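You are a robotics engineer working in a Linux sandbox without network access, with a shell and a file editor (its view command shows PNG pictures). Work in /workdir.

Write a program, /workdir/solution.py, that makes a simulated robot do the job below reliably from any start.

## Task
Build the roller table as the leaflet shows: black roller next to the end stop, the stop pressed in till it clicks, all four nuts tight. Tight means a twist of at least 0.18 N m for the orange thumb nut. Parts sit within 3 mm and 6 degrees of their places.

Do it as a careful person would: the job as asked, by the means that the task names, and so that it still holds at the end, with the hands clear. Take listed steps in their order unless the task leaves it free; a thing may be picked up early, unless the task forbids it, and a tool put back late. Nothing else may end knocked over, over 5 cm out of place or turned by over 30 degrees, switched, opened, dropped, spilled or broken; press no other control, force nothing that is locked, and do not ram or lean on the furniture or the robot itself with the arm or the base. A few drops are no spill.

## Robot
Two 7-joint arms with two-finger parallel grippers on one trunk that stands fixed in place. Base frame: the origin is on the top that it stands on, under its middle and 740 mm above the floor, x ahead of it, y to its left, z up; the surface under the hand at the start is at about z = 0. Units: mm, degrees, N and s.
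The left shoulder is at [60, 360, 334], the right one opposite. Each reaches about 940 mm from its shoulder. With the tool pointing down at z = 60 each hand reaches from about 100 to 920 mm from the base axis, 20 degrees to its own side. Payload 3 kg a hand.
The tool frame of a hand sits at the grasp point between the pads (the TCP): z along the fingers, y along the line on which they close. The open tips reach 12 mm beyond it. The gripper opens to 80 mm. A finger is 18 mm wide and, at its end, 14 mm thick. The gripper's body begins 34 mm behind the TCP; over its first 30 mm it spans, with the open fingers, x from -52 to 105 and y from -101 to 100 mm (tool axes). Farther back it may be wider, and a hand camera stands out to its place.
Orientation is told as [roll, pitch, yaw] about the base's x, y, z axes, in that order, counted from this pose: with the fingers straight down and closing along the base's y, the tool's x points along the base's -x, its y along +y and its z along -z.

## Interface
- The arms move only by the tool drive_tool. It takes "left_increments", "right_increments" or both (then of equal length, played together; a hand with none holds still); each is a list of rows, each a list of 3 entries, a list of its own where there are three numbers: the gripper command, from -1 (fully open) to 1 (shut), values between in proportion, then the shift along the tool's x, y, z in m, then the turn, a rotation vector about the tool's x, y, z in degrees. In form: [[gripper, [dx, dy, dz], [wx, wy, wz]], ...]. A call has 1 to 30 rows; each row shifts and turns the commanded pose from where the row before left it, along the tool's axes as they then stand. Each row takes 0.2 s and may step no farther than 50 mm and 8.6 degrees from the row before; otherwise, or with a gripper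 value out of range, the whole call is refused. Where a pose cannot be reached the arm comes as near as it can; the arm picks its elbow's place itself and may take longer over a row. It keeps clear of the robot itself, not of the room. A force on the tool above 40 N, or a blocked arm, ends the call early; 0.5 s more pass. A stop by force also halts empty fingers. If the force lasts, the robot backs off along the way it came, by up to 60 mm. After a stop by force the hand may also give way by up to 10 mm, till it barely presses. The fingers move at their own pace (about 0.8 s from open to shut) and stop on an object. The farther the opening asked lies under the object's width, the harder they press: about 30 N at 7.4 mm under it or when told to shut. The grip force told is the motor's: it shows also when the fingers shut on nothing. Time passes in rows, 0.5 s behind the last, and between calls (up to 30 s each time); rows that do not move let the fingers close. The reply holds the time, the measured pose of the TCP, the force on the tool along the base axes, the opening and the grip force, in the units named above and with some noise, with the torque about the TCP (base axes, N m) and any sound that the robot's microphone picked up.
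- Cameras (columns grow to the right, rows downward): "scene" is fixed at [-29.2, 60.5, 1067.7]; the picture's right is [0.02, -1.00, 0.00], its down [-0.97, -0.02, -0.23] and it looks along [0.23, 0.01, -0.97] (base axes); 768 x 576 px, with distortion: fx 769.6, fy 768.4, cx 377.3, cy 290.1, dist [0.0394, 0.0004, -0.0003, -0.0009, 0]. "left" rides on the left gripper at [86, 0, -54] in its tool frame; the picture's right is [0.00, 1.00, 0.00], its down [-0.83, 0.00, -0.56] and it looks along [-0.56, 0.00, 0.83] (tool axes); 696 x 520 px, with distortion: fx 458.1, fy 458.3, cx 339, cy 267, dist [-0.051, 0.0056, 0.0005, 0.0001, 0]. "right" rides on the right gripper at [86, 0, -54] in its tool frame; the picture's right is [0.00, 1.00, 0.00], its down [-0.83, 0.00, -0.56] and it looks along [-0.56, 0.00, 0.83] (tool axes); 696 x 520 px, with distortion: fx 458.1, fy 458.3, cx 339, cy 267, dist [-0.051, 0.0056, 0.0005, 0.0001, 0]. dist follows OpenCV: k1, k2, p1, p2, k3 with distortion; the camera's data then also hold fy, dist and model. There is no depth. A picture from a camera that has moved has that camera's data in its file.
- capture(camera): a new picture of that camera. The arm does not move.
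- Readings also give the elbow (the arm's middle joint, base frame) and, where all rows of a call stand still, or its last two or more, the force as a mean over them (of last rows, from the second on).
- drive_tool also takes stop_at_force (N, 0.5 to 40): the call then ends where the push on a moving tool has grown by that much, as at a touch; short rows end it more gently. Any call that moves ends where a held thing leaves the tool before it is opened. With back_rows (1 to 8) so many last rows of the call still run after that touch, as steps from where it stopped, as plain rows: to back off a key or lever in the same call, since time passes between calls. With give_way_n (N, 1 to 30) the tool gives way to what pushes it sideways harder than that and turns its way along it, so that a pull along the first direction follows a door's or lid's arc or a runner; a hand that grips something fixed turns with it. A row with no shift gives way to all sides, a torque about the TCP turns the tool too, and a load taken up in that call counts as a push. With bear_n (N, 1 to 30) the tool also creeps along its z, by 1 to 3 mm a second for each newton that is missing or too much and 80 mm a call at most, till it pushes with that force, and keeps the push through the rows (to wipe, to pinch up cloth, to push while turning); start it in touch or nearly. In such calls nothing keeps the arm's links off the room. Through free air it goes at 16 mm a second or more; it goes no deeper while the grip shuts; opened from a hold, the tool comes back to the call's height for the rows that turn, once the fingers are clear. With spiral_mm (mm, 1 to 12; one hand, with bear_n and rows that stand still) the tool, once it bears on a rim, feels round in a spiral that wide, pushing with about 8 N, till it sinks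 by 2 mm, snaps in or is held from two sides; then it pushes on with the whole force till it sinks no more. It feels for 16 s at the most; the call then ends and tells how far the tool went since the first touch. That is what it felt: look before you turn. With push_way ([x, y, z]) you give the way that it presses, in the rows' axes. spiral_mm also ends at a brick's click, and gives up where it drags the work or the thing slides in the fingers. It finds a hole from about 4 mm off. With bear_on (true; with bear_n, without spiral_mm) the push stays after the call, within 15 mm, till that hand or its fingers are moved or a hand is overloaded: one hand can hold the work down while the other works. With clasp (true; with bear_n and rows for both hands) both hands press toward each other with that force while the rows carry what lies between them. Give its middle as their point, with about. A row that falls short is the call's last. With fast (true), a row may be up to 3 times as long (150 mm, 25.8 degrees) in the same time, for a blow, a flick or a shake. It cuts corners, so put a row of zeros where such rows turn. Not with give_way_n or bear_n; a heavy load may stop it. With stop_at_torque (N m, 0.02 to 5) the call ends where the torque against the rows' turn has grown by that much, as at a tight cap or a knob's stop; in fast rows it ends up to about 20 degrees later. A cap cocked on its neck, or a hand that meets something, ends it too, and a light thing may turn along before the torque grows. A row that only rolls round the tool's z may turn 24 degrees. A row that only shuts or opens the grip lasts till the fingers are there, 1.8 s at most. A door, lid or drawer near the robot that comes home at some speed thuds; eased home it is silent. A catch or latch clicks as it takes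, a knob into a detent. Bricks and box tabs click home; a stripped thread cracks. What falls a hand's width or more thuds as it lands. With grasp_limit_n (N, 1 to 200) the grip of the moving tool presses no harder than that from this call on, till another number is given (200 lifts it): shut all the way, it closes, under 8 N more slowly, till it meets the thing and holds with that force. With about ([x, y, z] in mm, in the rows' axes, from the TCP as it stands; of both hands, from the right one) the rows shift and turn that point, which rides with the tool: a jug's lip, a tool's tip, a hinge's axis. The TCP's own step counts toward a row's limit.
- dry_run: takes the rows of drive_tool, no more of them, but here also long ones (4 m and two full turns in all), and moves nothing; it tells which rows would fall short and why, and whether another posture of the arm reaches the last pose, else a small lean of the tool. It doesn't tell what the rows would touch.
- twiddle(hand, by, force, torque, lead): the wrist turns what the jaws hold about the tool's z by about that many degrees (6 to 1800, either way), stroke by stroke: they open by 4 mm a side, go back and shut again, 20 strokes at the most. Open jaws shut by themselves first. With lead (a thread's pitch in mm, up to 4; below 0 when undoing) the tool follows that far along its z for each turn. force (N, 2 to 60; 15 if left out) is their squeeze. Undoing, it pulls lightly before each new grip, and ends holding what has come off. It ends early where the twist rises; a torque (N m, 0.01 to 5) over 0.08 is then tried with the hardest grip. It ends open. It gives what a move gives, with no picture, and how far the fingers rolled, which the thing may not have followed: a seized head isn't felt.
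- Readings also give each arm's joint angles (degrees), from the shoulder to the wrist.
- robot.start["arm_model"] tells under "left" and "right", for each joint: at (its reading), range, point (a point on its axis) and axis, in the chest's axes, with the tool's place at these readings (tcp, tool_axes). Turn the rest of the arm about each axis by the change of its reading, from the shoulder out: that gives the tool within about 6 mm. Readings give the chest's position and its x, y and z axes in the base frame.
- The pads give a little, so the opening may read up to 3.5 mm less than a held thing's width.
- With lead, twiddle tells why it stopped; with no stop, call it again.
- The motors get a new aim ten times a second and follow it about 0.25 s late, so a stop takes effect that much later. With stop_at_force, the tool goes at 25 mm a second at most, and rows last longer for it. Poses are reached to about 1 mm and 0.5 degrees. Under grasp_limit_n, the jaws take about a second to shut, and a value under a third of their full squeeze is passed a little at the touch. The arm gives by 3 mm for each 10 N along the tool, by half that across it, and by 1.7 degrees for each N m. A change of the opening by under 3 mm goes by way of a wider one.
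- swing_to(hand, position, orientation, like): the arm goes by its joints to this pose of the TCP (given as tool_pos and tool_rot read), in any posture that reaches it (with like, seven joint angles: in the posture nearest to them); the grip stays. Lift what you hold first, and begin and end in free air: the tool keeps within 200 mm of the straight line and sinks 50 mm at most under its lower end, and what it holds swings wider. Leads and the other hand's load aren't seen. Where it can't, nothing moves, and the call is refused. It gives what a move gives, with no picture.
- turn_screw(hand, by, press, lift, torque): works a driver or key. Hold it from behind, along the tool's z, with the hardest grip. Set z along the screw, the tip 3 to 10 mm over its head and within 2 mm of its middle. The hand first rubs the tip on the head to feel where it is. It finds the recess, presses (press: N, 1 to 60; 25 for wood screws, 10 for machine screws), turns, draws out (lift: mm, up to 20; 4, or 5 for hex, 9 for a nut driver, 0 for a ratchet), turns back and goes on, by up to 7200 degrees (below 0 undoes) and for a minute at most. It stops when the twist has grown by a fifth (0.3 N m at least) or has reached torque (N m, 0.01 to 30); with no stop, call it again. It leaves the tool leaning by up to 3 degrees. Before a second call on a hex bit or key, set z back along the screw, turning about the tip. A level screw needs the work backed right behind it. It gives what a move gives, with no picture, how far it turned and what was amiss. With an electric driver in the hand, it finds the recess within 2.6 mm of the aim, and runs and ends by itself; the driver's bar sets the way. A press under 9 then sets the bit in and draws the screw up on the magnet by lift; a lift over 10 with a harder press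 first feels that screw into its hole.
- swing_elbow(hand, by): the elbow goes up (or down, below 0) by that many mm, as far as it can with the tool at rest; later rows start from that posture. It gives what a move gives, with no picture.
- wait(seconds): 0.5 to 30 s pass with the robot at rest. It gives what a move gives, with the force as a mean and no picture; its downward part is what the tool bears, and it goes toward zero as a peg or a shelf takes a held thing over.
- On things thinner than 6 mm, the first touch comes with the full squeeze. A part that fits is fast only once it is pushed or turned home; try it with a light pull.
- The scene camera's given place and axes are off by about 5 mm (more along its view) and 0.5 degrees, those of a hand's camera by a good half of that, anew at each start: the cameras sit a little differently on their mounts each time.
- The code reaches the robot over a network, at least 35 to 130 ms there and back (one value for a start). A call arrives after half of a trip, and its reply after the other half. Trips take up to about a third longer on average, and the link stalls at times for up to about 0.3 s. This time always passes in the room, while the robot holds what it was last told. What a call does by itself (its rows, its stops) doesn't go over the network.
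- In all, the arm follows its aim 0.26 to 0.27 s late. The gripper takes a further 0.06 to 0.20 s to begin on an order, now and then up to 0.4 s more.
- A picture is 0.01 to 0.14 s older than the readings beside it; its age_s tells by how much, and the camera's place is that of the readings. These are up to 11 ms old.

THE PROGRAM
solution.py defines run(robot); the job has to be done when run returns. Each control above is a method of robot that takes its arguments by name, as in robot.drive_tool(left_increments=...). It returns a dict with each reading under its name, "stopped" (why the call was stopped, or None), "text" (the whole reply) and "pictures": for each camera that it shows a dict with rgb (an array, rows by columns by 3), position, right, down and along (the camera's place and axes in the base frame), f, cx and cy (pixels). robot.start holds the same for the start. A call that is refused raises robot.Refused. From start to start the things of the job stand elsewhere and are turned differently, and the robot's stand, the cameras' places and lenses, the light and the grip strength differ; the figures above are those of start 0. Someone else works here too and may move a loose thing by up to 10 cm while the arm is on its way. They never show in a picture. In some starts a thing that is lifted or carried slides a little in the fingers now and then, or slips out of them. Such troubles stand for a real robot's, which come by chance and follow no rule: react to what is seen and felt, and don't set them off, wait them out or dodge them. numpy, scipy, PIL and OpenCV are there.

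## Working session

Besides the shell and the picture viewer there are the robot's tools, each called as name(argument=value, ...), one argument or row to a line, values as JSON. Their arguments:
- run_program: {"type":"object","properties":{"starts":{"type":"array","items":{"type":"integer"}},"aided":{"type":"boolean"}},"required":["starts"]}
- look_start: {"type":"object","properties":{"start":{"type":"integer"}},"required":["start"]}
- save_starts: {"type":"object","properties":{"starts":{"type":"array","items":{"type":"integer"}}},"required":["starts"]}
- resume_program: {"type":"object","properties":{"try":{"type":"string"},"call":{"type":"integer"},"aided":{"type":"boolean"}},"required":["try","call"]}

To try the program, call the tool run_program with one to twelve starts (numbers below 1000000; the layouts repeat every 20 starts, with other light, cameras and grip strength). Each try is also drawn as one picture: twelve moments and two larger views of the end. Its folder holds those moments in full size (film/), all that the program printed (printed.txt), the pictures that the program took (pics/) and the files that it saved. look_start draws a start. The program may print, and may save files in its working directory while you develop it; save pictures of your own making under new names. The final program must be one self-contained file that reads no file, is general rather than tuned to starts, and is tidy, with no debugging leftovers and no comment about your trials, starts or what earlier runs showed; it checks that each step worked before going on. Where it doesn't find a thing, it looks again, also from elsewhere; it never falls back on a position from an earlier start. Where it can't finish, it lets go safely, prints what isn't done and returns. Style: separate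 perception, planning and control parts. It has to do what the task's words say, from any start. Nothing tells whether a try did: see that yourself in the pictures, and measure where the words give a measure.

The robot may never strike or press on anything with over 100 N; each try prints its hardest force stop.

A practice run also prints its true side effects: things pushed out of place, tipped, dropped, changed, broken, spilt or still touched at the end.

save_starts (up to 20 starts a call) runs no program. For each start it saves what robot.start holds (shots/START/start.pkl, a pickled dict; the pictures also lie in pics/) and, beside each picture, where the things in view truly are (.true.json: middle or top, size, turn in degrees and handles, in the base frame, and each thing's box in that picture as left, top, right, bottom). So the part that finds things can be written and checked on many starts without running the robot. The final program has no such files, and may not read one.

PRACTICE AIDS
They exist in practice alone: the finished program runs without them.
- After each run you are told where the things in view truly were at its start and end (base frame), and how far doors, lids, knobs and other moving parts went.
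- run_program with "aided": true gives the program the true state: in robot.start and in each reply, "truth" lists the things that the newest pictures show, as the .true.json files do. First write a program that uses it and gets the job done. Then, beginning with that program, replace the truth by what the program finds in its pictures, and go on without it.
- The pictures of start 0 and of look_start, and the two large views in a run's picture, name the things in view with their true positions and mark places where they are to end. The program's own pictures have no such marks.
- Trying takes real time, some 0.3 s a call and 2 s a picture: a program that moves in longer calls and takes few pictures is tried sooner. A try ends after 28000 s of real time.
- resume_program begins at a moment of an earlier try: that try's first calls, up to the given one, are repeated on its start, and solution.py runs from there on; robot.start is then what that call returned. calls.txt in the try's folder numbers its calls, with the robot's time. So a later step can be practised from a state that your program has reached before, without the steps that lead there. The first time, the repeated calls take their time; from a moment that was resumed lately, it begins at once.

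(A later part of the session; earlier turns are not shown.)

```bash
cd /workdir && wc -l src/*.py && cat mkdev.sh && cat dev_tail.py && cat x6.py && ls runs | tail -20
```

```text
   92 src/p1_base.py
  255 src/p2_shapes.py
  561 src/p3_see.py
  420 src/p4_plan.py
  144 src/p5_control.py
  432 src/p6_job.py
 1904 total
#!/bin/bash
cat src/p*.py dev_tail.py $1 > solution.py; python -m pyflakes solution.py 2>/dev/null | head; python -c "import solution"


# ---- development log (not part of the final program)
import pickle as _pk, time as _tm
np.set_printoptions(precision=2, suppress=True, linewidth=200)
_N = [0]; _META = []; _B = []; _print = print
def print(*a):
    with open("log.txt", "a") as f: _print(*a, file=f)
    import sys
    if sys._getframe(1).f_code.co_name in ("build", "run", "finish", "report"): _print(*a)
def _r(a, n=1): return np.round(np.asarray(a, float), n).tolist()
class _Spy:
    def __init__(s, robot): s._r = robot; s.start = robot.start; s.Refused = robot.Refused
    def __getattr__(s, name):
        f = getattr(s._r, name)
        def g(**kw):
            _N[0] += 1
            try: l = f(**kw)
            except s.Refused as e: print(f'#{_N[0]} {name} REFUSED', e); raise
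            if name == 'capture': s.truth = l.get('truth'); return l
            if name == 'dry_run': print(f'#{_N[0]} dry', l['text'][:200]); return l
            h = kw.get('hand') or ('left' if 'left_increments' in kw else 'right' if 'right_increments' in kw else s.h); s.h = h
            extra = [x for x in l['text'].split('\n') if not x.startswith(('left_', 'right_', 'chest', 'clock', 'head pan', 'left joints', 'right joints', 'stops so far', 'stopped in')) and 'joints allow' not in x]
            opt = {k: v for k, v in kw.items() if not k.endswith('increments') and k not in ('hand', 'position', 'orientation', 'like', 'push_way', 'seconds')}
            print(f"#{_N[0]} {l['clock']} {name[:5]} {h[0]}{len(kw.get(h + '_increments', []))}", opt or '', l[h + '_tool_pos'], l[h + '_tool_rot'], 'F', l[h + '_ft_force'], 'T', l[h + '_ft_torque'][2],
                  'gap', l[h + '_finger_gap'], 'q', _r(np.array(l[h + '_joint angles'])[[2, 3, 6]], 0), (l['stopped'] or '').replace('stopped in ', '').replace(' hand', '').replace('the force on the tool changed by as much as was asked', 'touch').split(';')[0][:90], extra or '')
            return l
        return g
_look = Arm.look
def _look2(self):
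    v = _look(self); sc = _B[0].scene
    _META.append(dict(n=_N[0], side=self.side, tool=v.tool, gap=self.gap, mount=self.camera.mount, grey=self.camera.grey, truth=getattr(self.link.robot, 'truth', None),
                      load=self.load and (self.load.shape.name, self.load.place), things=[(t.shape.name, t.place) for t in sc.things()], built=len(sc.built)))
    _pk.dump(_META, open('meta.pkl', 'wb')); print(f'#{_N[0]} look'); return v
Arm.look = _look2
_fit = fit
def fit(shape, guess, views, spread, others=()):
    import sys
    r = _fit(shape, guess, views, spread, others); who = sys._getframe(1).f_code.co_name
    if who in ('track_frame', 'refit', 'check_seat'): print('   fit', who, shape.name, _r(change_between(guess, r.place), 2), round(r.support, 2), r.count)
    return r
_fih = find_in_hand
def find_in_hand(view, load):
    p = _fih(view, load); r = _fit(load.shape, view.tool @ p, [view], (.1, .1, .1, 0, .1, 0))
    print('   fit find_in_hand', load.shape.name, _r(change_between(load.place, p), 2), round(r.score, 2), r.count); return p
_fs = find_stray
def find_stray(shape, seed, *a):
    p = _fs(shape, seed, *a); print('   stray', shape.name, _r(seed[:3, 3], 0), '->', p and (_r(p.middle), _r(p.place[2, :3], 2), round(yaw_of(p.place))), len(a[1])); return p
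def _wrap(cls, name, after=None):
    f = getattr(cls, name)
    def g(self, *a, **k):
        if after is None: print('==', name, *[x.shape.name for x in a if isinstance(x, Seat)])
        r = f(self, *a, **k)
        if after: after(self, r, *a)
        return r
    setattr(cls, name, g)
for _n in ('build_in', 'recover', 'relay', 'tighten', 'insert', 'put_down', 'press_in', 'inspect', 'topple'): _wrap(Builder, _n)
def _scene(b, *a): print('   scene', *[t.shape.name[:3] + ':%d,%d,%d/%d' % (*np.rint(t.middle), round(yaw_of(t.place))) for t in b.scene.things()[3:] if t not in b.scene.built], [_r(change_between(CAMERA_MOUNT, a.camera.mount), 2) for a in b.arms.values()])
_wrap(Builder, 'survey', _scene); _wrap(Builder, 'search', _scene)
_wrap(Builder, 'first_workable', lambda b, t, ts, *a: print('   plan', t and (ts.index(t), t.side, round(float(t.cost), 1), _r(t.part.middle, 0), _r(t.grip[:3, 3]), _r(Rotation.from_matrix(t.grip[:3, :3] @ DOWN).as_euler('xyz', degrees=True), 0), _r(t.seat[:3, 3], 0), round(np.degrees(np.arccos(min(1, t.seat[2, 2])))), (t.hold.shape.width, t.hold.tips), _r(Rotation.from_matrix(t.grasp[:3, :3] @ DOWN).as_euler('xyz', degrees=True), 0)), len(ts)))
_wrap(Builder, 'height_over', lambda b, r, *a: print('   height', round(r, 2)))
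_wrap(Builder, 'straddle', lambda b, r, *a: print('   straddle', r[0].side, r[2]))
_init = Builder.__init__
def _init2(self, robot): _init(self, _Spy(robot)); _B.append(self)
Builder.__init__ = _init2

# ---- practice harness: lets parts fall while they are carried
DROP = {STOP: 1, BLACK: 1, SILVER: 0.6, RAIL: 1, NUT: 0.9}; SKIP_TIGHTEN = True
_follow = Arm.follow; _S = dict(armed=False, rng=None, done=set())
def _follow2(self, poses, step=45.0, **o):
    if self.load and _S['armed'] and len(poses) > 5:
        _S['armed'] = False; rng = _S['rng']
        rows = self.rows_through(poses, step); k = int(np.clip(rng.uniform(0.15, 0.85) * len(rows), 2, len(rows) - 2))
        self.opening = self.load.shape.width + 8
        self.drive(rows[:k] + self.rows_through(poses, step)[k:k + 2]); self.set_fingers(0)
        print('DROP', self.load.shape.name, k, len(rows), _r(self.tool[:3, 3], 0)); _print('DROP', self.load.shape.name, _r(self.tool[:3, 3], 0))
        poses = [self.aim]
    return _follow(self, poses, step, **o)
Arm.follow = _follow2
_bi = Builder.build_in
def _bi2(self, seat):
    if _S['rng'] is None: _S['rng'] = np.random.default_rng(int(abs(self.scene.frame.middle[0] * 1000)))
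    if id(seat) not in _S['done']:
        _S['done'].add(id(seat)); _S['armed'] = _S['rng'].random() < DROP[seat.shape]
    _bi(self, seat)
    if seat.shape is NUT and SKIP_TIGHTEN: seat.fast = True
Builder.build_in = _bi2
def run(robot):
    b = Builder(robot); b.survey(); b.survey = lambda: None
    for _ in range(6):
        try: b.build(); break
        except Mishap as m:
            seat = b.scene.next_seat(); print('SKIP', seat.shape.name, m)
            seat.part = Thing(seat.shape, b.scene.frame.place @ seat.place); seat.fast = True
            try: b.free_hands()
            except Mishap: pass
    b.finish(); print('end')
TRIES = 3
017_start5
018_start5
019_start4
020_start10
020_start11
020_start12
020_start13
020_start6
020_start7
020_start8
020_start9
021_start14
021_start15
021_start16
021_start17
021_start18
022_start14
022_start15
023_start14
023_start15
```

```bash
cd /workdir && cat src/p1_base.py src/p2_shapes.py
```

```text
"""Builds the roller table: end stop, black roller, five silver rollers, two rails, four nuts.

The file has five parts: geometry, the things' shapes, perception, planning and control,
followed by the job itself.  Lengths are in mm and angles in degrees; a pose is a 4 x 4 matrix.
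"""
import contextlib
import copy
import functools
import itertools
import re
from dataclasses import dataclass, replace

import cv2
import numpy as np
from scipy import ndimage
from scipy.optimize import least_squares
from scipy.spatial.transform import Rotation

# ======================================================================================
# Geometry
# ======================================================================================

X, Y, Z = np.eye(3)
inv = np.linalg.inv
norm = np.linalg.norm


def turn(axis, degrees):
    return cv2.Rodrigues(np.radians(degrees) * np.asarray(axis, float))[0]


def pose(position=(0, 0, 0), rotation=None):
    result = np.eye(4)
    result[:3, 3] = position
    if rotation is not None:
        result[:3, :3] = rotation
    return result


def at(x, y, z, yaw=0.0):
    return pose((x, y, z), turn(Z, yaw))


def spin(axis, degrees):
    return pose(rotation=turn(axis, degrees))


def apply(place, points):
    return np.asarray(points) @ place[:3, :3].T + place[:3, 3]


def nudged(place, change):
    """The pose shifted along and turned about its own axes by six numbers."""
    return place @ pose(change[:3], turn(change[3:], 1))


def change_between(a, b):
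    """The six numbers that nudge pose a to pose b."""
    step = inv(a) @ b
    return np.r_[step[:3, 3], Rotation.from_matrix(step[:3, :3]).as_rotvec(degrees=True)]


def raised(place, height):
    return pose(height * Z) @ place


def yaw_of(place):
    return np.degrees(np.arctan2(place[1, 0], place[0, 0]))


def unit(vectors):
    return vectors / np.maximum(norm(vectors, axis=-1, keepdims=True), 1e-9)


def wrapped(angle):
    return (angle + 180) % 360 - 180


def sights_blocked(eye, points, blocks, grow):
    """Tells for each point whether the way from the eye to it passes through a block."""
    way = points - eye
    way = np.where(np.abs(way) < 1e-9, 1e-9, way)[:, None]
    a, b = (blocks[:, 0] - grow - eye) / way, (blocks[:, 1] + grow - eye) / way
    enter, leave = np.minimum(a, b).max(2), np.maximum(a, b).min(2)
    return ((enter < leave) & (enter < 1) & (leave > 0)).any(1)


def gaps_to(points, blocks):
    """Each point's distance from the nearest block."""
    outside = np.maximum(blocks[:, 0] - points[:, None], points[:, None] - blocks[:, 1])
    return (norm(np.maximum(outside, 0), axis=2) + np.minimum(outside.max(2), 0)).min(1)


# ======================================================================================
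# Shapes.  Each thing has x along its length and z up; the fingers close along its y.
# ======================================================================================

class Shape:
    """A thing's edges, round sides and bulk, in its own axes."""

    def __init__(self, name, paint=None, rest=0.0, width=0.0):
        self.name, self.paint, self.kind = name, paint, self
        self.rest = rest                    # height of the origin over what the thing lies on
        self.width = width                  # between the fingers
        self.edges = np.zeros((0, 4, 3))    # point, tangent and the normals of both faces
        self.soft = np.zeros(0, bool)       # a soft edge shows only against what lies behind it
        self.blocks = np.zeros((0, 2, 3))   # lowest and highest corner
        self.drums = []                     # axis number, from, to, radius, middle
        self.skin = np.zeros((0, 2, 3))     # point and normal where the paint shows
        self.lean = np.eye(4)               # takes points into the axes of the blocks and drums
        self.likes = [np.eye(4), spin(Z, 180)]      # turns that leave it looking the same
        self.round = None                   # the axis about which it is round

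    def radius(self):
        """How far the thing reaches from its origin at the most."""
        drums = [norm(middle) + np.hypot(max(-start, end), radius) for _, start, end, radius, middle in self.drums]
        return max([*drums, *norm(np.abs(self.blocks).max(1), axis=1)]) + norm(self.lean[:3, 3])

    def turned(self, axis, degrees, width):
        """The same thing turned in its axes, to be gripped in another way."""
        shape, rotation = copy.copy(self), spin(unit(axis), degrees)
        shape.width, shape.lean = width, inv(rotation)
        shape.edges, shape.skin = apply(rotation, self.edges), apply(rotation, self.skin)
        return shape

    def add_edge(self, points, tangents, one_face, other_face, soft=False):
        rows = np.stack(np.broadcast_arrays(points, tangents, one_face, other_face), axis=1)
        self.edges, self.soft = np.concatenate([self.edges, rows]), np.r_[self.soft, [soft] * len(rows)]

    def line(self, a, b, one_face, other_face=None, step=4.0, soft=False):
        a, b = np.array(a, float), np.array(b, float)
        count = max(2, int(norm(b - a) / step))
        points = a + np.outer((np.arange(count) + 1) / (count + 1), b - a)
        self.add_edge(points, unit(b - a), one_face, one_face if other_face is None else other_face, soft)

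    def ring(self, middle, cap, radius, count, slopes=(0, 0), soft=False):
        """A circle round the axis cap, between two faces whose normals slope away from that axis."""
        first = np.roll(cap, 1)
        angles = 2 * np.pi * (np.arange(count) + 0.5) / count
        out = np.outer(np.cos(angles), first) + np.outer(np.sin(angles), np.cross(cap, first))
        faces = [np.cos(slope) * cap + np.sin(slope) * out for slope in np.radians(slopes)]
        self.add_edge(middle + radius * out, np.cross(cap, out), *faces, soft)

    def bevel(self, middle, cap, radius, width, count):
        """The bevelled end of a round thing."""
        self.ring(middle, cap, radius - width, count, (0, 45), soft=True)
        self.ring(middle - width * cap, cap, radius, count, (45, 90), soft=True)

    def block(self, low, high):
        self.blocks = np.concatenate([self.blocks, [np.sort([low, high], axis=0)]])

    def drum(self, axis, start, end, radius, middle=(0, 0, 0)):
        self.drums.append((axis, start, end, radius, np.array(middle, float)))

    def painted(self, points, normals):
        rows = np.stack(np.broadcast_arrays(np.array(points, float), normals), axis=1)
        self.skin = np.concatenate([self.skin, rows])

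    def cuboid(self, half, step, bevel=0.5):
        half, axes = np.array(half, float), np.eye(3)
        self.block(bevel - half, half - bevel)
        self.likes += [spin(X, 180), spin(Y, 180)]
        for i, s, t in itertools.product(range(3), (-1, 1), (-1, 1)):
            a, b = s * axes[i - 1], t * axes[i - 2]
            for face, middle in ((a, (a + b) * half - bevel * b), (b, (a + b) * half - bevel * a)):
                self.line(middle - half * axes[i], middle + half * axes[i], face, unit(a + b),
                          min(step, half[i] / 3), soft=True)
            self.painted([a * half + 0.4 * b * half + k * half * axes[i] for k in (-0.5, 0, 0.5)], a)

    def outline(self, eye):
        """Points and tangents of all edges and round sides that show from the eye."""
        points, tangents, one_face, other_face = self.edges.transpose(1, 0, 2)
        sight = unit(eye - points)
        least, most = np.sort([(sight * one_face).sum(1), (sight * other_face).sum(1)], axis=0)
        shown = np.where(self.soft, (least < 0) & (most > 0), most > 0.1)
        points, tangents, back = [points[shown]], [tangents[shown]], inv(self.lean)
        for axis, start, end, radius, middle in self.drums:
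            along = np.eye(3)[axis]
            away = (apply(self.lean, eye) - middle) * (1 - along)
            share = radius / max(norm(away), 1e-6)
            if share < 0.6:
                steps = np.linspace(start, end, max(3, int((end - start) / 2.5)) + 2)[1:-1]
                for side in (-1, 1):
                    out = share * unit(away) + side * np.sqrt(1 - share ** 2) * np.cross(along, unit(away))
                    points.append(apply(back, middle + radius * out + np.outer(steps, along)))
                    tangents.append(np.tile(back[:3, axis], (len(steps), 1)))
        points, tangents = np.vstack(points), np.vstack(tangents)
        shown = ~self.hides(eye, points, -0.35)
        return points[shown], tangents[shown]

    def hides(self, eye, points, grow):
        """Tells for each point whether this thing, grown all round, covers it from the eye."""
        eye, points, hidden = apply(self.lean, eye), apply(self.lean, points), np.zeros(len(points), bool)
        if len(self.blocks):
            hidden |= sights_blocked(eye, points, self.blocks, grow)
        way = points - eye
        for axis, start, end, radius, middle in self.drums:
            across = 1 - np.eye(3)[axis]
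            offset, flat = (eye - middle) * across, way * across
            square = np.maximum((flat ** 2).sum(1), 1e-9)
            nearest = -(flat @ offset) / square
            half = np.sqrt(np.maximum(nearest ** 2 - (offset @ offset - (radius + grow) ** 2) / square, 0))
            ends = (np.array([[start - grow], [end + grow]]) - eye[axis]) / (way[:, axis] + 1e-9)
            enter, leave = np.maximum(nearest - half, ends.min(0)), np.minimum(nearest + half, ends.max(0))
            hidden |= (enter < leave) & (enter < 1) & (leave > 0)
        return hidden

    def gaps(self, points):
        """Each point's distance from the thing."""
        points = apply(self.lean, points)
        gaps = gaps_to(points, self.blocks) if len(self.blocks) else np.full(len(points), np.inf)
        for axis, start, end, radius, middle in self.drums:
            beside = norm((points - middle) * (1 - np.eye(3)[axis]), axis=1) - radius
            beyond = np.maximum(start - points[:, axis], points[:, axis] - end)
            outside = np.hypot(np.maximum(beside, 0), np.maximum(beyond, 0))
            gaps = np.minimum(gaps, outside + np.minimum(np.maximum(beside, beyond), 0))
        return gaps


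SLOTS = (100, 60, 20, -20, -60, -100)       # along the frame, the first next to the end stop
STUD_X, STUD_Y, STUD_TOP = 80, 44, 71
WALL_TOP, RAIL_TOP, SOCKET_X = 50, 62, 142
BOARD_TOP, RAIL_ON_BOARD = 8, 66


def frame_shape():
    shape = Shape("frame", "green")
    shape.block((-131.5, -62.5, 0), (158.5, 62.5, 14))
    shape.block((SOCKET_X - 10.4, -27.4, 0), (SOCKET_X + 10.4, 27.4, 43))
    shape.line((-131.5, -34, 14), (-131.5, 34, 14), Z, -X)
    slots = np.sort(SLOTS)
    for s in (-1, 1):
        shape.block((-126, s * 44.6, 0), (157, s * 54, WALL_TOP))
        shape.block((-126, s * 35, 0), (157, s * 54, 37.3))
        shape.line((-126, s * 54, WALL_TOP), (157, s * 54, WALL_TOP), Z, s * Y, 6)
        shape.line((-126, s * 54, 14), (157, s * 54, 14), s * Y, step=9)
        shape.line((-126, s * 35, 14), (125, s * 35, 14), -s * Y, step=9)
        shape.line((-131.5, s * 62.5, 3), (158.5, s * 62.5, 3), s * Y, step=12)
        for a, b in zip(np.r_[-126, slots + 6.2], np.r_[slots - 6.2, 157]):
            shape.block((a, s * 35, 0), (b, s * 54, WALL_TOP))
            shape.line((a, s * 35, WALL_TOP), (b, s * 35, WALL_TOP), Z, -s * Y)
        for x in slots:
            shape.line((x - 4, s * 44.6, WALL_TOP), (x + 4, s * 44.6, WALL_TOP), Z, -s * Y)
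            for k in (-1, 1):
                shape.line((x + k * 6.2, s * 35, WALL_TOP), (x + k * 6.2, s * 44.6, WALL_TOP), Z, step=3)
                shape.line((x + k * 4.4, s * 35, 48.2), (x + k * 4.4, s * 44.6, 48.2), unit(Z - k * X), step=3)
                shape.line((x + k * 4.4, s * 35, 37.3), (x + k * 4.4, s * 35, 48.2), -s * Y, step=3)
        for k, x in ((-1, -126), (1, 157)):
            shape.line((x, s * 35, WALL_TOP), (x, s * 54, WALL_TOP), Z, k * X, 2.5)
            shape.line((x, s * 54, 14), (x, s * 54, WALL_TOP), s * Y, k * X)
            shape.line((x, s * 35, 14), (x, s * 35, WALL_TOP), -s * Y, k * X, 6)
            shape.drum(2, WALL_TOP, STUD_TOP - 1, 3, (k * STUD_X, s * STUD_Y, 0))
        shape.line((SOCKET_X + s * 10.4, -27.4, 44), (SOCKET_X + s * 10.4, 27.4, 44), Z, s * X)
        shape.line((SOCKET_X - 8, s * 27.4, 44), (SOCKET_X + 8, s * 27.4, 44), Z, s * Y)
        shape.painted([(SOCKET_X + s * 9, y, 44) for y in (-20, -10, 0, 10, 20)], Z)
    return shape


def roller_shape(paint):
    shape = Shape(paint + " roller", paint, rest=13.3, width=25)
    shape.round = X
    shape.drum(0, -31.8, 31.8, 12.5)
    for s in (-1, 1):
        shape.drum(0, *sorted((s * 33, s * 42.3)), 4)
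        shape.bevel(s * 33 * X, s * X, 12.5, 1.2, 48)
        shape.bevel(s * 43.35 * X, s * X, 4, 1.05, 28)
        shape.ring(s * 33.2 * X, s * X, 9.05, 32)
    for out in (turn(X, angle) @ Z for angle in range(0, 360, 30)):
        shape.painted([12.5 * out + x * X for x in (-24, -12, 0, 12, 24)], out)
    return shape


def stop_shape():
    shape = Shape("end stop", "pink", rest=25, width=12)
    shape.cuboid((23, 6, 25), 3)
    return shape


def rail_shape():
    shape = Shape("rail", "purple", rest=6, width=18)
    shape.cuboid((120, 9, 6), 5)
    for x, z in itertools.product((-STUD_X, STUD_X), (-1, 1)):
        shape.ring(x * X + 6 * z * Z, z * Z, 3.9, 20)
    return shape


def nut_shape():
    shape = Shape("nut", "orange", rest=10, width=25.5)
    shape.round, shape.likes = Z, [spin(Z, angle) for angle in range(0, 360, 15)]
    shape.drum(2, -5, 5, 12.8)
    shape.drum(2, -10, -5, 7)
    shape.ring(5 * Z, Z, 12.8, 48, (0, 90))
    shape.ring(-5 * Z, -Z, 12.8, 48, (0, 90))
    shape.ring(-10 * Z, -Z, 7, 30, (0, 90))
    shape.ring(5 * Z, Z, 3.4, 20)
    shape.ring(-10 * Z, -Z, 3.4, 20)
    for out in (turn(Z, angle) @ X for angle in range(0, 360, 30)):
        shape.painted([9 * out + 5 * Z], Z)
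        shape.painted([10 * out - 5 * Z], -Z)
        shape.painted([12.6 * out], out)
    return shape


def leaflet_shape():
    """An A3 sheet that leans back on its stand; the origin is under the middle of its foot."""
    shape = Shape("leaflet")
    sheet = pose(4 * Z, turn(X, 60))
    shape.lean = inv(sheet)
    shape.block((-210, 0, -160), (210, 297, 0))
    for x, low, high in ((-210, 0, 297), (210, 0, 297), (106, 47, 85), (196, 47, 85),
                         *((100.7 * column, 8, 270) for column in range(-2, 3))):
        shape.line(*apply(sheet, [(x, low, 0), (x, high, 0)]), sheet[:3, 2], step=6)
    for y, left, right in ((0, -210, 210), (139, -201, 201), (47, 106, 196), (85, 106, 196)):
        shape.line(*apply(sheet, [(left, y, 0), (right, y, 0)]), sheet[:3, 2], step=6)
    return shape


def post_shape(radius):
    """The foot of an arm, or the stand between the arms."""
    shape = Shape("post")
    shape.drum(2, 0, 420, radius)
    shape.drum(2, 0, 40, 80)
    return shape


def plain_block(name, low, high):
    shape = Shape(name)
    shape.block(low, high)
    return shape


BOARD = plain_block("board", (-135, -85, -8), (135, 85, 0))
CRADLE = plain_block("cradle", (-20, -14, 0), (20, 14, 8))      # under a roller
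POCKET = plain_block("pocket", (-28, -10, 0), (28, 10, 9))      # round the end stop's foot
FRAME, STOP, RAIL, NUT = frame_shape(), stop_shape(), rail_shape(), nut_shape()
BLACK, SILVER = roller_shape("black"), roller_shape("silver")
LEAFLET, FOOT, STAND = leaflet_shape(), post_shape(75), post_shape(28)

ROLLERS = BLACK, SILVER

# The leaflet's steps: each part with its pose in the frame's axes.
STEPS = [(STOP, at(SOCKET_X, 0, 55, 90)),
         *((SILVER if i else BLACK, at(x, 0, 41.3, 90)) for i, x in enumerate(SLOTS)),
         *((RAIL, at(0, y, WALL_TOP + RAIL.rest)) for y in (STUD_Y, -STUD_Y)),
         *((NUT, at(x, y, RAIL_TOP + NUT.rest)) for y in (STUD_Y, -STUD_Y) for x in (STUD_X, -STUD_X))]
THREAD = 5.6    # a nut stands this much over its seat when its thread begins to take
```

```bash
cd /workdir && sed -n 1,300p src/p3_see.py
```

```text
# ======================================================================================
# Perception
# ======================================================================================

CAMERA_TILT = 34.2
CAMERA_MOUNT = pose((86, 0, -54), turn(Y, -CAMERA_TILT) @ turn(Z, 90))

# Each paint under white light: hue, leeway of the hue, least and greatest saturation.  Hue and
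# saturation are the angle and length of (log red/green, log blue/green).
PAINTS = {
    "green": (-108, 24, 0.35, 9),
    "pink": (14, 25, 0.45, 9),
    "purple": (65, 25, 0.27, 9),
    "orange": (-56, 22, 0.58, 9),
    "wood": (-58, 28, 0.17, 0.8),
    "silver": (0, 180, 0, 0.24),
    "black": (0, 180, 0, 0.5),
}
BRIGHT, DARK = 130, 58      # every picture is scaled to the first; black paint stays under the second


@dataclass(eq=False)
class Thing:
    shape: Shape
    place: np.ndarray
    astray: bool = False    # it has fallen or was moved, and may lie in any way

    @property
    def middle(self):
        return self.place[:3, 3]

    @property
    def level(self):
        return bool(self.place[2, 2] > np.cos(np.radians(4)))

    @property
    def points(self):
        return apply(self.place, np.vstack([self.shape.edges[::3, 0], self.shape.skin[:, 0]]))


@dataclass(eq=False)
class Seat:
    """A part's place in the frame, and how far the work on it has come."""
    shape: Shape
    place: np.ndarray       # in the frame's axes
    part: Thing = None
    fast: bool = False      # lying home, clicked in or tight
    mishaps: int = 0
    hand: tuple = None      # the side, and the tool's pose in the frame's axes, that put the part in


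@dataclass
class Fit:
    place: np.ndarray
    support: float      # share of the edge points that should show and do
    count: int          # edge points that should show
    score: float        # how closely and how clearly they show
    firmness: np.ndarray  # turns a change of the pose into the misfit that it would cause


class Camera:
    """What is known of one hand camera: how it sits on the tool, and what grey looks like to it."""

    def __init__(self):
        self.mount = CAMERA_MOUNT
        self.grey = None


class View:
    """One picture with the pose of the tool that took it."""

    def __init__(self, picture, camera, tool, gap):
        self.camera, self.tool = camera, tool
        self.focal = np.array([picture["f"], picture.get("fy", picture["f"])])
        self.centre = np.array([picture["cx"], picture["cy"]])
        self.lens = np.array(picture.get("dist", np.zeros(5)), float)
        image = cv2.GaussianBlur(np.asarray(picture["rgb"], np.float32), (0, 0), 0.7)
        if camera.grey is None:
            camera.grey = np.median(image[::4, ::4].reshape(-1, 3), axis=0)
        image /= np.float32(camera.grey)
        self.image = image * np.float32(BRIGHT / np.percentile(image[::4, ::4].mean(2), 70))
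        self.size = np.array(image.shape[1::-1])
        self.fingers = np.array([np.sort([np.array(low) * (1, s, 1), np.array(high) * (1, s, 1)], axis=0)
                                 for s in (-1, 1) for low, high in (
                                     ((-10, gap / 2, -14), (10, gap / 2 + 15, 12.5)),
                                     ((-12, gap / 2 + 7, -60), (12, gap / 2 + 32, -3)))])

    @property
    def place(self):
        return self.tool @ self.camera.mount

    def project(self, points):
        seen = apply(inv(self.place), points)
        x, y = (seen[:, :2] / np.maximum(seen[:, 2:], 1)).T
        k1, k2, p1, p2, k3 = self.lens
        r = np.minimum(x * x + y * y, 2)
        gain = 1 + r * (k1 + r * (k2 + r * k3))
        bent = np.c_[x * gain + 2 * p1 * x * y + p2 * (r + 2 * x * x),
                     y * gain + 2 * p2 * x * y + p1 * (r + 2 * y * y)]
        return bent * self.focal + self.centre

    def ground(self, pixels, height):
        """Where the sights through these pixels meet the level plane at that height."""
        flat = (np.array(pixels, float).reshape(-1, 1, 2) - self.centre) / self.focal
        flat = cv2.undistortPoints(flat, np.eye(3), self.lens).reshape(-1, 2)
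        ways = np.c_[flat, np.ones(len(flat))] @ self.place[:3, :3].T
        eye = self.place[:3, 3]
        return eye + ways * ((height - eye[2]) / np.minimum(ways[:, 2:], -0.05))

    def shows(self, points, others=(), grow=1.0):
        """Tells for each point whether it is in the picture and not behind a finger or a thing."""
        pixels, eye = self.project(points), self.place[:3, 3]
        shown = (pixels > 5).all(1) & (pixels < self.size - 6).all(1)
        shown &= (points - eye) @ self.place[:3, 2] > 20
        shown &= ~sights_blocked(self.camera.mount[:3, 3], apply(inv(self.tool), points), self.fingers, 1.0)
        for thing in others:
            back = inv(thing.place)
            shown[shown] &= ~thing.shape.hides(apply(back, eye), apply(back, points[shown]), grow)
        return shown

    def colours(self, pixels):
        pixels = np.float32(pixels)
        return cv2.remap(self.image, pixels[..., 0], pixels[..., 1], cv2.INTER_CUBIC,
                         borderMode=cv2.BORDER_REPLICATE)


def has_paint(colours, paint, vivid=1.0):
    red, green, blue = np.moveaxis(np.log(np.maximum(colours, 0) + 3), -1, 0)
    hue, leeway, least, most = PAINTS[paint]
    chroma = (red - green + 1j * (blue - green)) * np.exp(-1j * np.radians(hue))
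    good = (np.abs(np.angle(chroma, deg=True)) <= leeway) & (least * vivid <= abs(chroma)) & (abs(chroma) < most)
    if paint == "black":
        return good & (colours.mean(-1) < DARK)
    return good & (colours.max(-1) > (DARK if paint == "silver" else 20))


def paint_share(thing, view, others=()):
    """The share of the thing's visible skin that has its paint; None if too little shows."""
    points = apply(thing.place, thing.shape.skin[:, 0])
    normals = thing.shape.skin[:, 1] @ thing.place[:3, :3].T
    shown = ((unit(view.place[:3, 3] - points) * normals).sum(1) > 0.4) & view.shows(points, others)
    if shown.sum() < 3:
        return None
    return has_paint(view.colours(view.project(points[shown])[None]), thing.shape.paint).mean()


class EdgeScan:
    """The picture's edges across the outline that a thing would have at a guessed pose."""

    def __init__(self, shape, place, view, others, spread, extra):
        points, tangents = shape.outline(apply(inv(place), view.place[:3, 3]))
        shown = view.shows(apply(place, points), others)
        points, tangents = points[shown], tangents[shown]
        pixels = view.project(apply(place, points))
        along = view.project(apply(place, points + 0.1 * tangents)) - pixels
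        long_enough = norm(along, axis=1) > 0.02
        self.points, self.pixels, along = points[long_enough], pixels[long_enough], unit(along[long_enough])
        self.view, self.place, self.across = view, place, np.c_[-along[:, 1], along[:, 0]]
        self.slopes = np.stack([self.moved(nudged(place, 0.01 * d)) / 0.01 for d in np.eye(6)], axis=1)
        reach = min(60, np.ceil((np.abs(self.slopes) @ spread).max(initial=0) + extra))
        self.offsets = np.arange(-reach - 1, reach + 1.1, 0.5)
        self.peaks = self.fine = np.zeros((0, len(self.offsets)))
        if len(self.points):
            line = self.pixels[:, None] + self.offsets[:, None] * self.across[:, None]
            profile = sum(view.colours(line + k * along[:, None]) for k in (-2, 0, 2)) / 3
            steep = norm(np.gradient(profile, axis=1), axis=2) * 2
            steep *= np.sqrt(120 / (np.abs(profile).mean(2) + 20))
            before, after = np.roll(steep, 1, axis=1), np.roll(steep, -1, axis=1)
            peak = (steep >= before) & (steep > after)
            peak[:, :2] = peak[:, -2:] = False
            self.peaks = np.where(peak, steep ** 2 / (steep ** 2 + 5.0 ** 2), 0)
            self.fine = self.offsets + 0.25 * (before - after) / np.minimum(before - 2 * steep + after, -1e-6)
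            self.steep = np.where(peak, steep, 0)

    def moved(self, place):
        """How far each outline point moves across its edge if the thing is at that pose."""
        return ((self.view.project(apply(place, self.points)) - self.pixels) * self.across).sum(1)

    def votes(self, changes, blur):
        """How much edge lies under the outline after each of these changes of pose."""
        if not len(self.points):
            return np.zeros(len(changes))
        steps = np.arange(-int(2 * blur), int(2 * blur) + 1)
        near = ndimage.grey_dilation(self.peaks, structure=-(steps[None] / (2.0 * blur)) ** 2)
        near = np.maximum(near, 0)
        near[:, [0, -1]] = 0
        column = np.rint(2 * (changes @ self.slopes.T - self.offsets[0])).astype(int)
        return near[np.arange(len(near)), np.clip(column, 0, near.shape[1] - 1)].sum(1)

    def matches(self, width):
        """Offset and weight of the edge that best belongs to each outline point."""
        if not len(self.points):
            return np.zeros(0), np.zeros(0)
        rows = np.arange(len(self.points))
        best = (np.sqrt(self.steep) * np.exp(-0.5 * (self.offsets / width) ** 2)).argmax(1)
        offsets = self.fine[rows, best]
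        return offsets, self.peaks[rows, best] / (1 + (offsets / (0.5 * width)) ** 2)


def coarse_fit(shape, guess, views, spread, others=(), least=8):
    """The pose on a grid round the guess whose outline meets the most edges, and their share."""
    scans = [EdgeScan(shape, guess, view, others, spread, 3) for view in views]
    slopes = np.vstack([scan.slopes for scan in scans])
    if len(slopes) < least:
        return guess, 0.0
    travel = np.percentile(np.abs(slopes), 85, axis=0) * spread
    blur = 1.5
    while np.prod(2 * np.rint(travel / blur) + 1) > 3000:
        blur *= 1.2
    grids = [np.linspace(-s, s, 2 * int(n) + 1) if n else [0] for s, n in zip(spread, np.rint(travel / blur))]
    changes = np.array(list(itertools.product(*grids)))
    share = sum(scan.votes(changes, blur) for scan in scans) / len(slopes)
    best = np.argmax(share - 0.02 * ((changes / np.maximum(spread, 1e-6)) ** 2).sum(1))
    return nudged(guess, changes[best]), share[best]


def fit(shape, guess, views, spread, others=()):
    """Lays the shape's outline on the pictures' edges.

    spread tells how far the thing may be from the guess, along and about its own axes.
    """
    spread = np.array(spread, float)
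    place, _ = coarse_fit(shape, guess, views, spread, others)
    trust = np.diag(0.6 / np.maximum(spread, 1e-4))
    for width in (2.5, 1.8, 1.3, 1.3):
        scans = [EdgeScan(shape, place, view, others, 0 * spread, 2 * width) for view in views]
        offsets, weights = np.hstack([scan.matches(width) for scan in scans])
        root = np.sqrt(weights)
        rows = np.vstack([np.vstack([scan.slopes for scan in scans]) * root[:, None], trust])
        wanted = np.r_[offsets * root, trust @ change_between(place, guess)]
        place = nudged(place, np.linalg.lstsq(rows, wanted, rcond=None)[0])
    count = max(len(weights), 1)
    return Fit(place, np.sum(weights > 0.25) / count, count, weights.sum() / count, np.linalg.cholesky(rows.T @ rows).T)


def best_fit(shape, guesses, views, spread, others=(), least=20):
    """The best fit from several guesses, of which at least so many edge points must show."""
    spread = np.array(spread, float)
    rough = sorted((coarse_fit(shape, guess, views, spread, others, least) for guess in guesses),
                   key=lambda result: -result[1])
    return max((fit(shape, place, views, spread / 2, others) for place, _ in rough[:3]),
               key=lambda result: result.score * (result.count >= least))


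def calibrate(camera, views, frame):
    """Works out how the camera sits on the tool from several views of the frame.

    Returns the frame's pose, or None if the views do not agree on it.
    """
    for spread in ((8, 8, 6, 0.6, 0.6, 1.5), (1.5, 1.5, 1.5, 0.3, 0.3, 0.4)):
        fits = [(view, fit(FRAME, frame, [view], spread)) for view in views]
        seen = [(view.tool, inv(view.place) @ f.place, f.firmness) for view, f in fits if f.support > 0.55]
        if len(seen) < 3:
            return None

        def unpack(values):
            return nudged(CAMERA_MOUNT, values[:6]), at(values[6], values[7], 0, values[8])

        def misfit(values):
            mount, place = unpack(values)
            return np.concatenate([firmness @ change_between(tool @ mount @ relative, place)
                                   for tool, relative, firmness in seen] + [values[:6] / (8, 8, 8, 1, 1, 1)])

        camera.mount, frame = unpack(least_squares(misfit, np.r_[np.zeros(6), frame[:2, 3], yaw_of(frame)]).x)
    return frame if fit(FRAME, frame, views, (0.3, 0.3, 0, 0, 0, 0.1)).support > 0.6 else None


def blobs(view, paint, height, least, most, others=()):
    """Patches of a paint, with an area between least and most and on no known thing, as points on a level plane."""
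    pixel_area = ((view.place[2, 3] - height) / view.focal[0]) ** 2
    known, patches = [thing for thing in others if thing.shape.paint == paint or thing.shape is LEAFLET], []
    for vivid in (1.0, 1.5):
        mask = has_paint(view.image, paint, vivid)
        if known and mask.any():
            mask[mask] = view.shows(view.ground(np.argwhere(mask)[:, ::-1], 0), known, 2.0)
        mask = cv2.morphologyEx(np.uint8(mask), cv2.MORPH_OPEN, np.ones((3, 3)))
        count, labels, stats, _ = cv2.connectedComponentsWithStats(mask)
        patches += [view.ground(np.argwhere(labels == label)[::3, ::-1], height) for label in range(1, count)
                    if least < stats[label, cv2.CC_STAT_AREA] * pixel_area < most]
    return patches


def box_round(points):
    """The pose, x along its length, and the length of the smallest level rectangle round some points."""
    centre, sides, yaw = cv2.minAreaRect(np.float32(points[:, :2]))
    return at(*centre, points[0, 2], yaw + 90 * (sides[0] < sides[1])), max(sides)


def ground_edges(view, height, yaw, cell=2.0):
    """Edge strength across and along the direction yaw, on a grid over a level plane."""
    middle = view.ground([view.centre], height)[0]
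    steps = np.arange(-1, 1, cell / (0.85 * norm(view.place[:3, 3] - middle))) * 0.85 * norm(view.place[:3, 3] - middle)
    grid = apply(at(*middle, yaw), np.stack(np.meshgrid(steps, steps, [0]), axis=-1)[:, :, 0])
    pixels = view.project(grid.reshape(-1, 3)).reshape(*grid.shape[:2], 2)
    flat = view.colours(pixels) * (pixels > 0).all(2, keepdims=True) * (pixels < view.size).all(2, keepdims=True)
    inside = ndimage.minimum_filter(flat.sum(2) > 0, 3)
    across, along = (norm(slope, axis=2) * inside for slope in np.gradient(flat, axis=(0, 1)))
    return grid, [np.maximum(a - b, 0) / (a + 6) for a, b in ((across, along), (along, across))]
```

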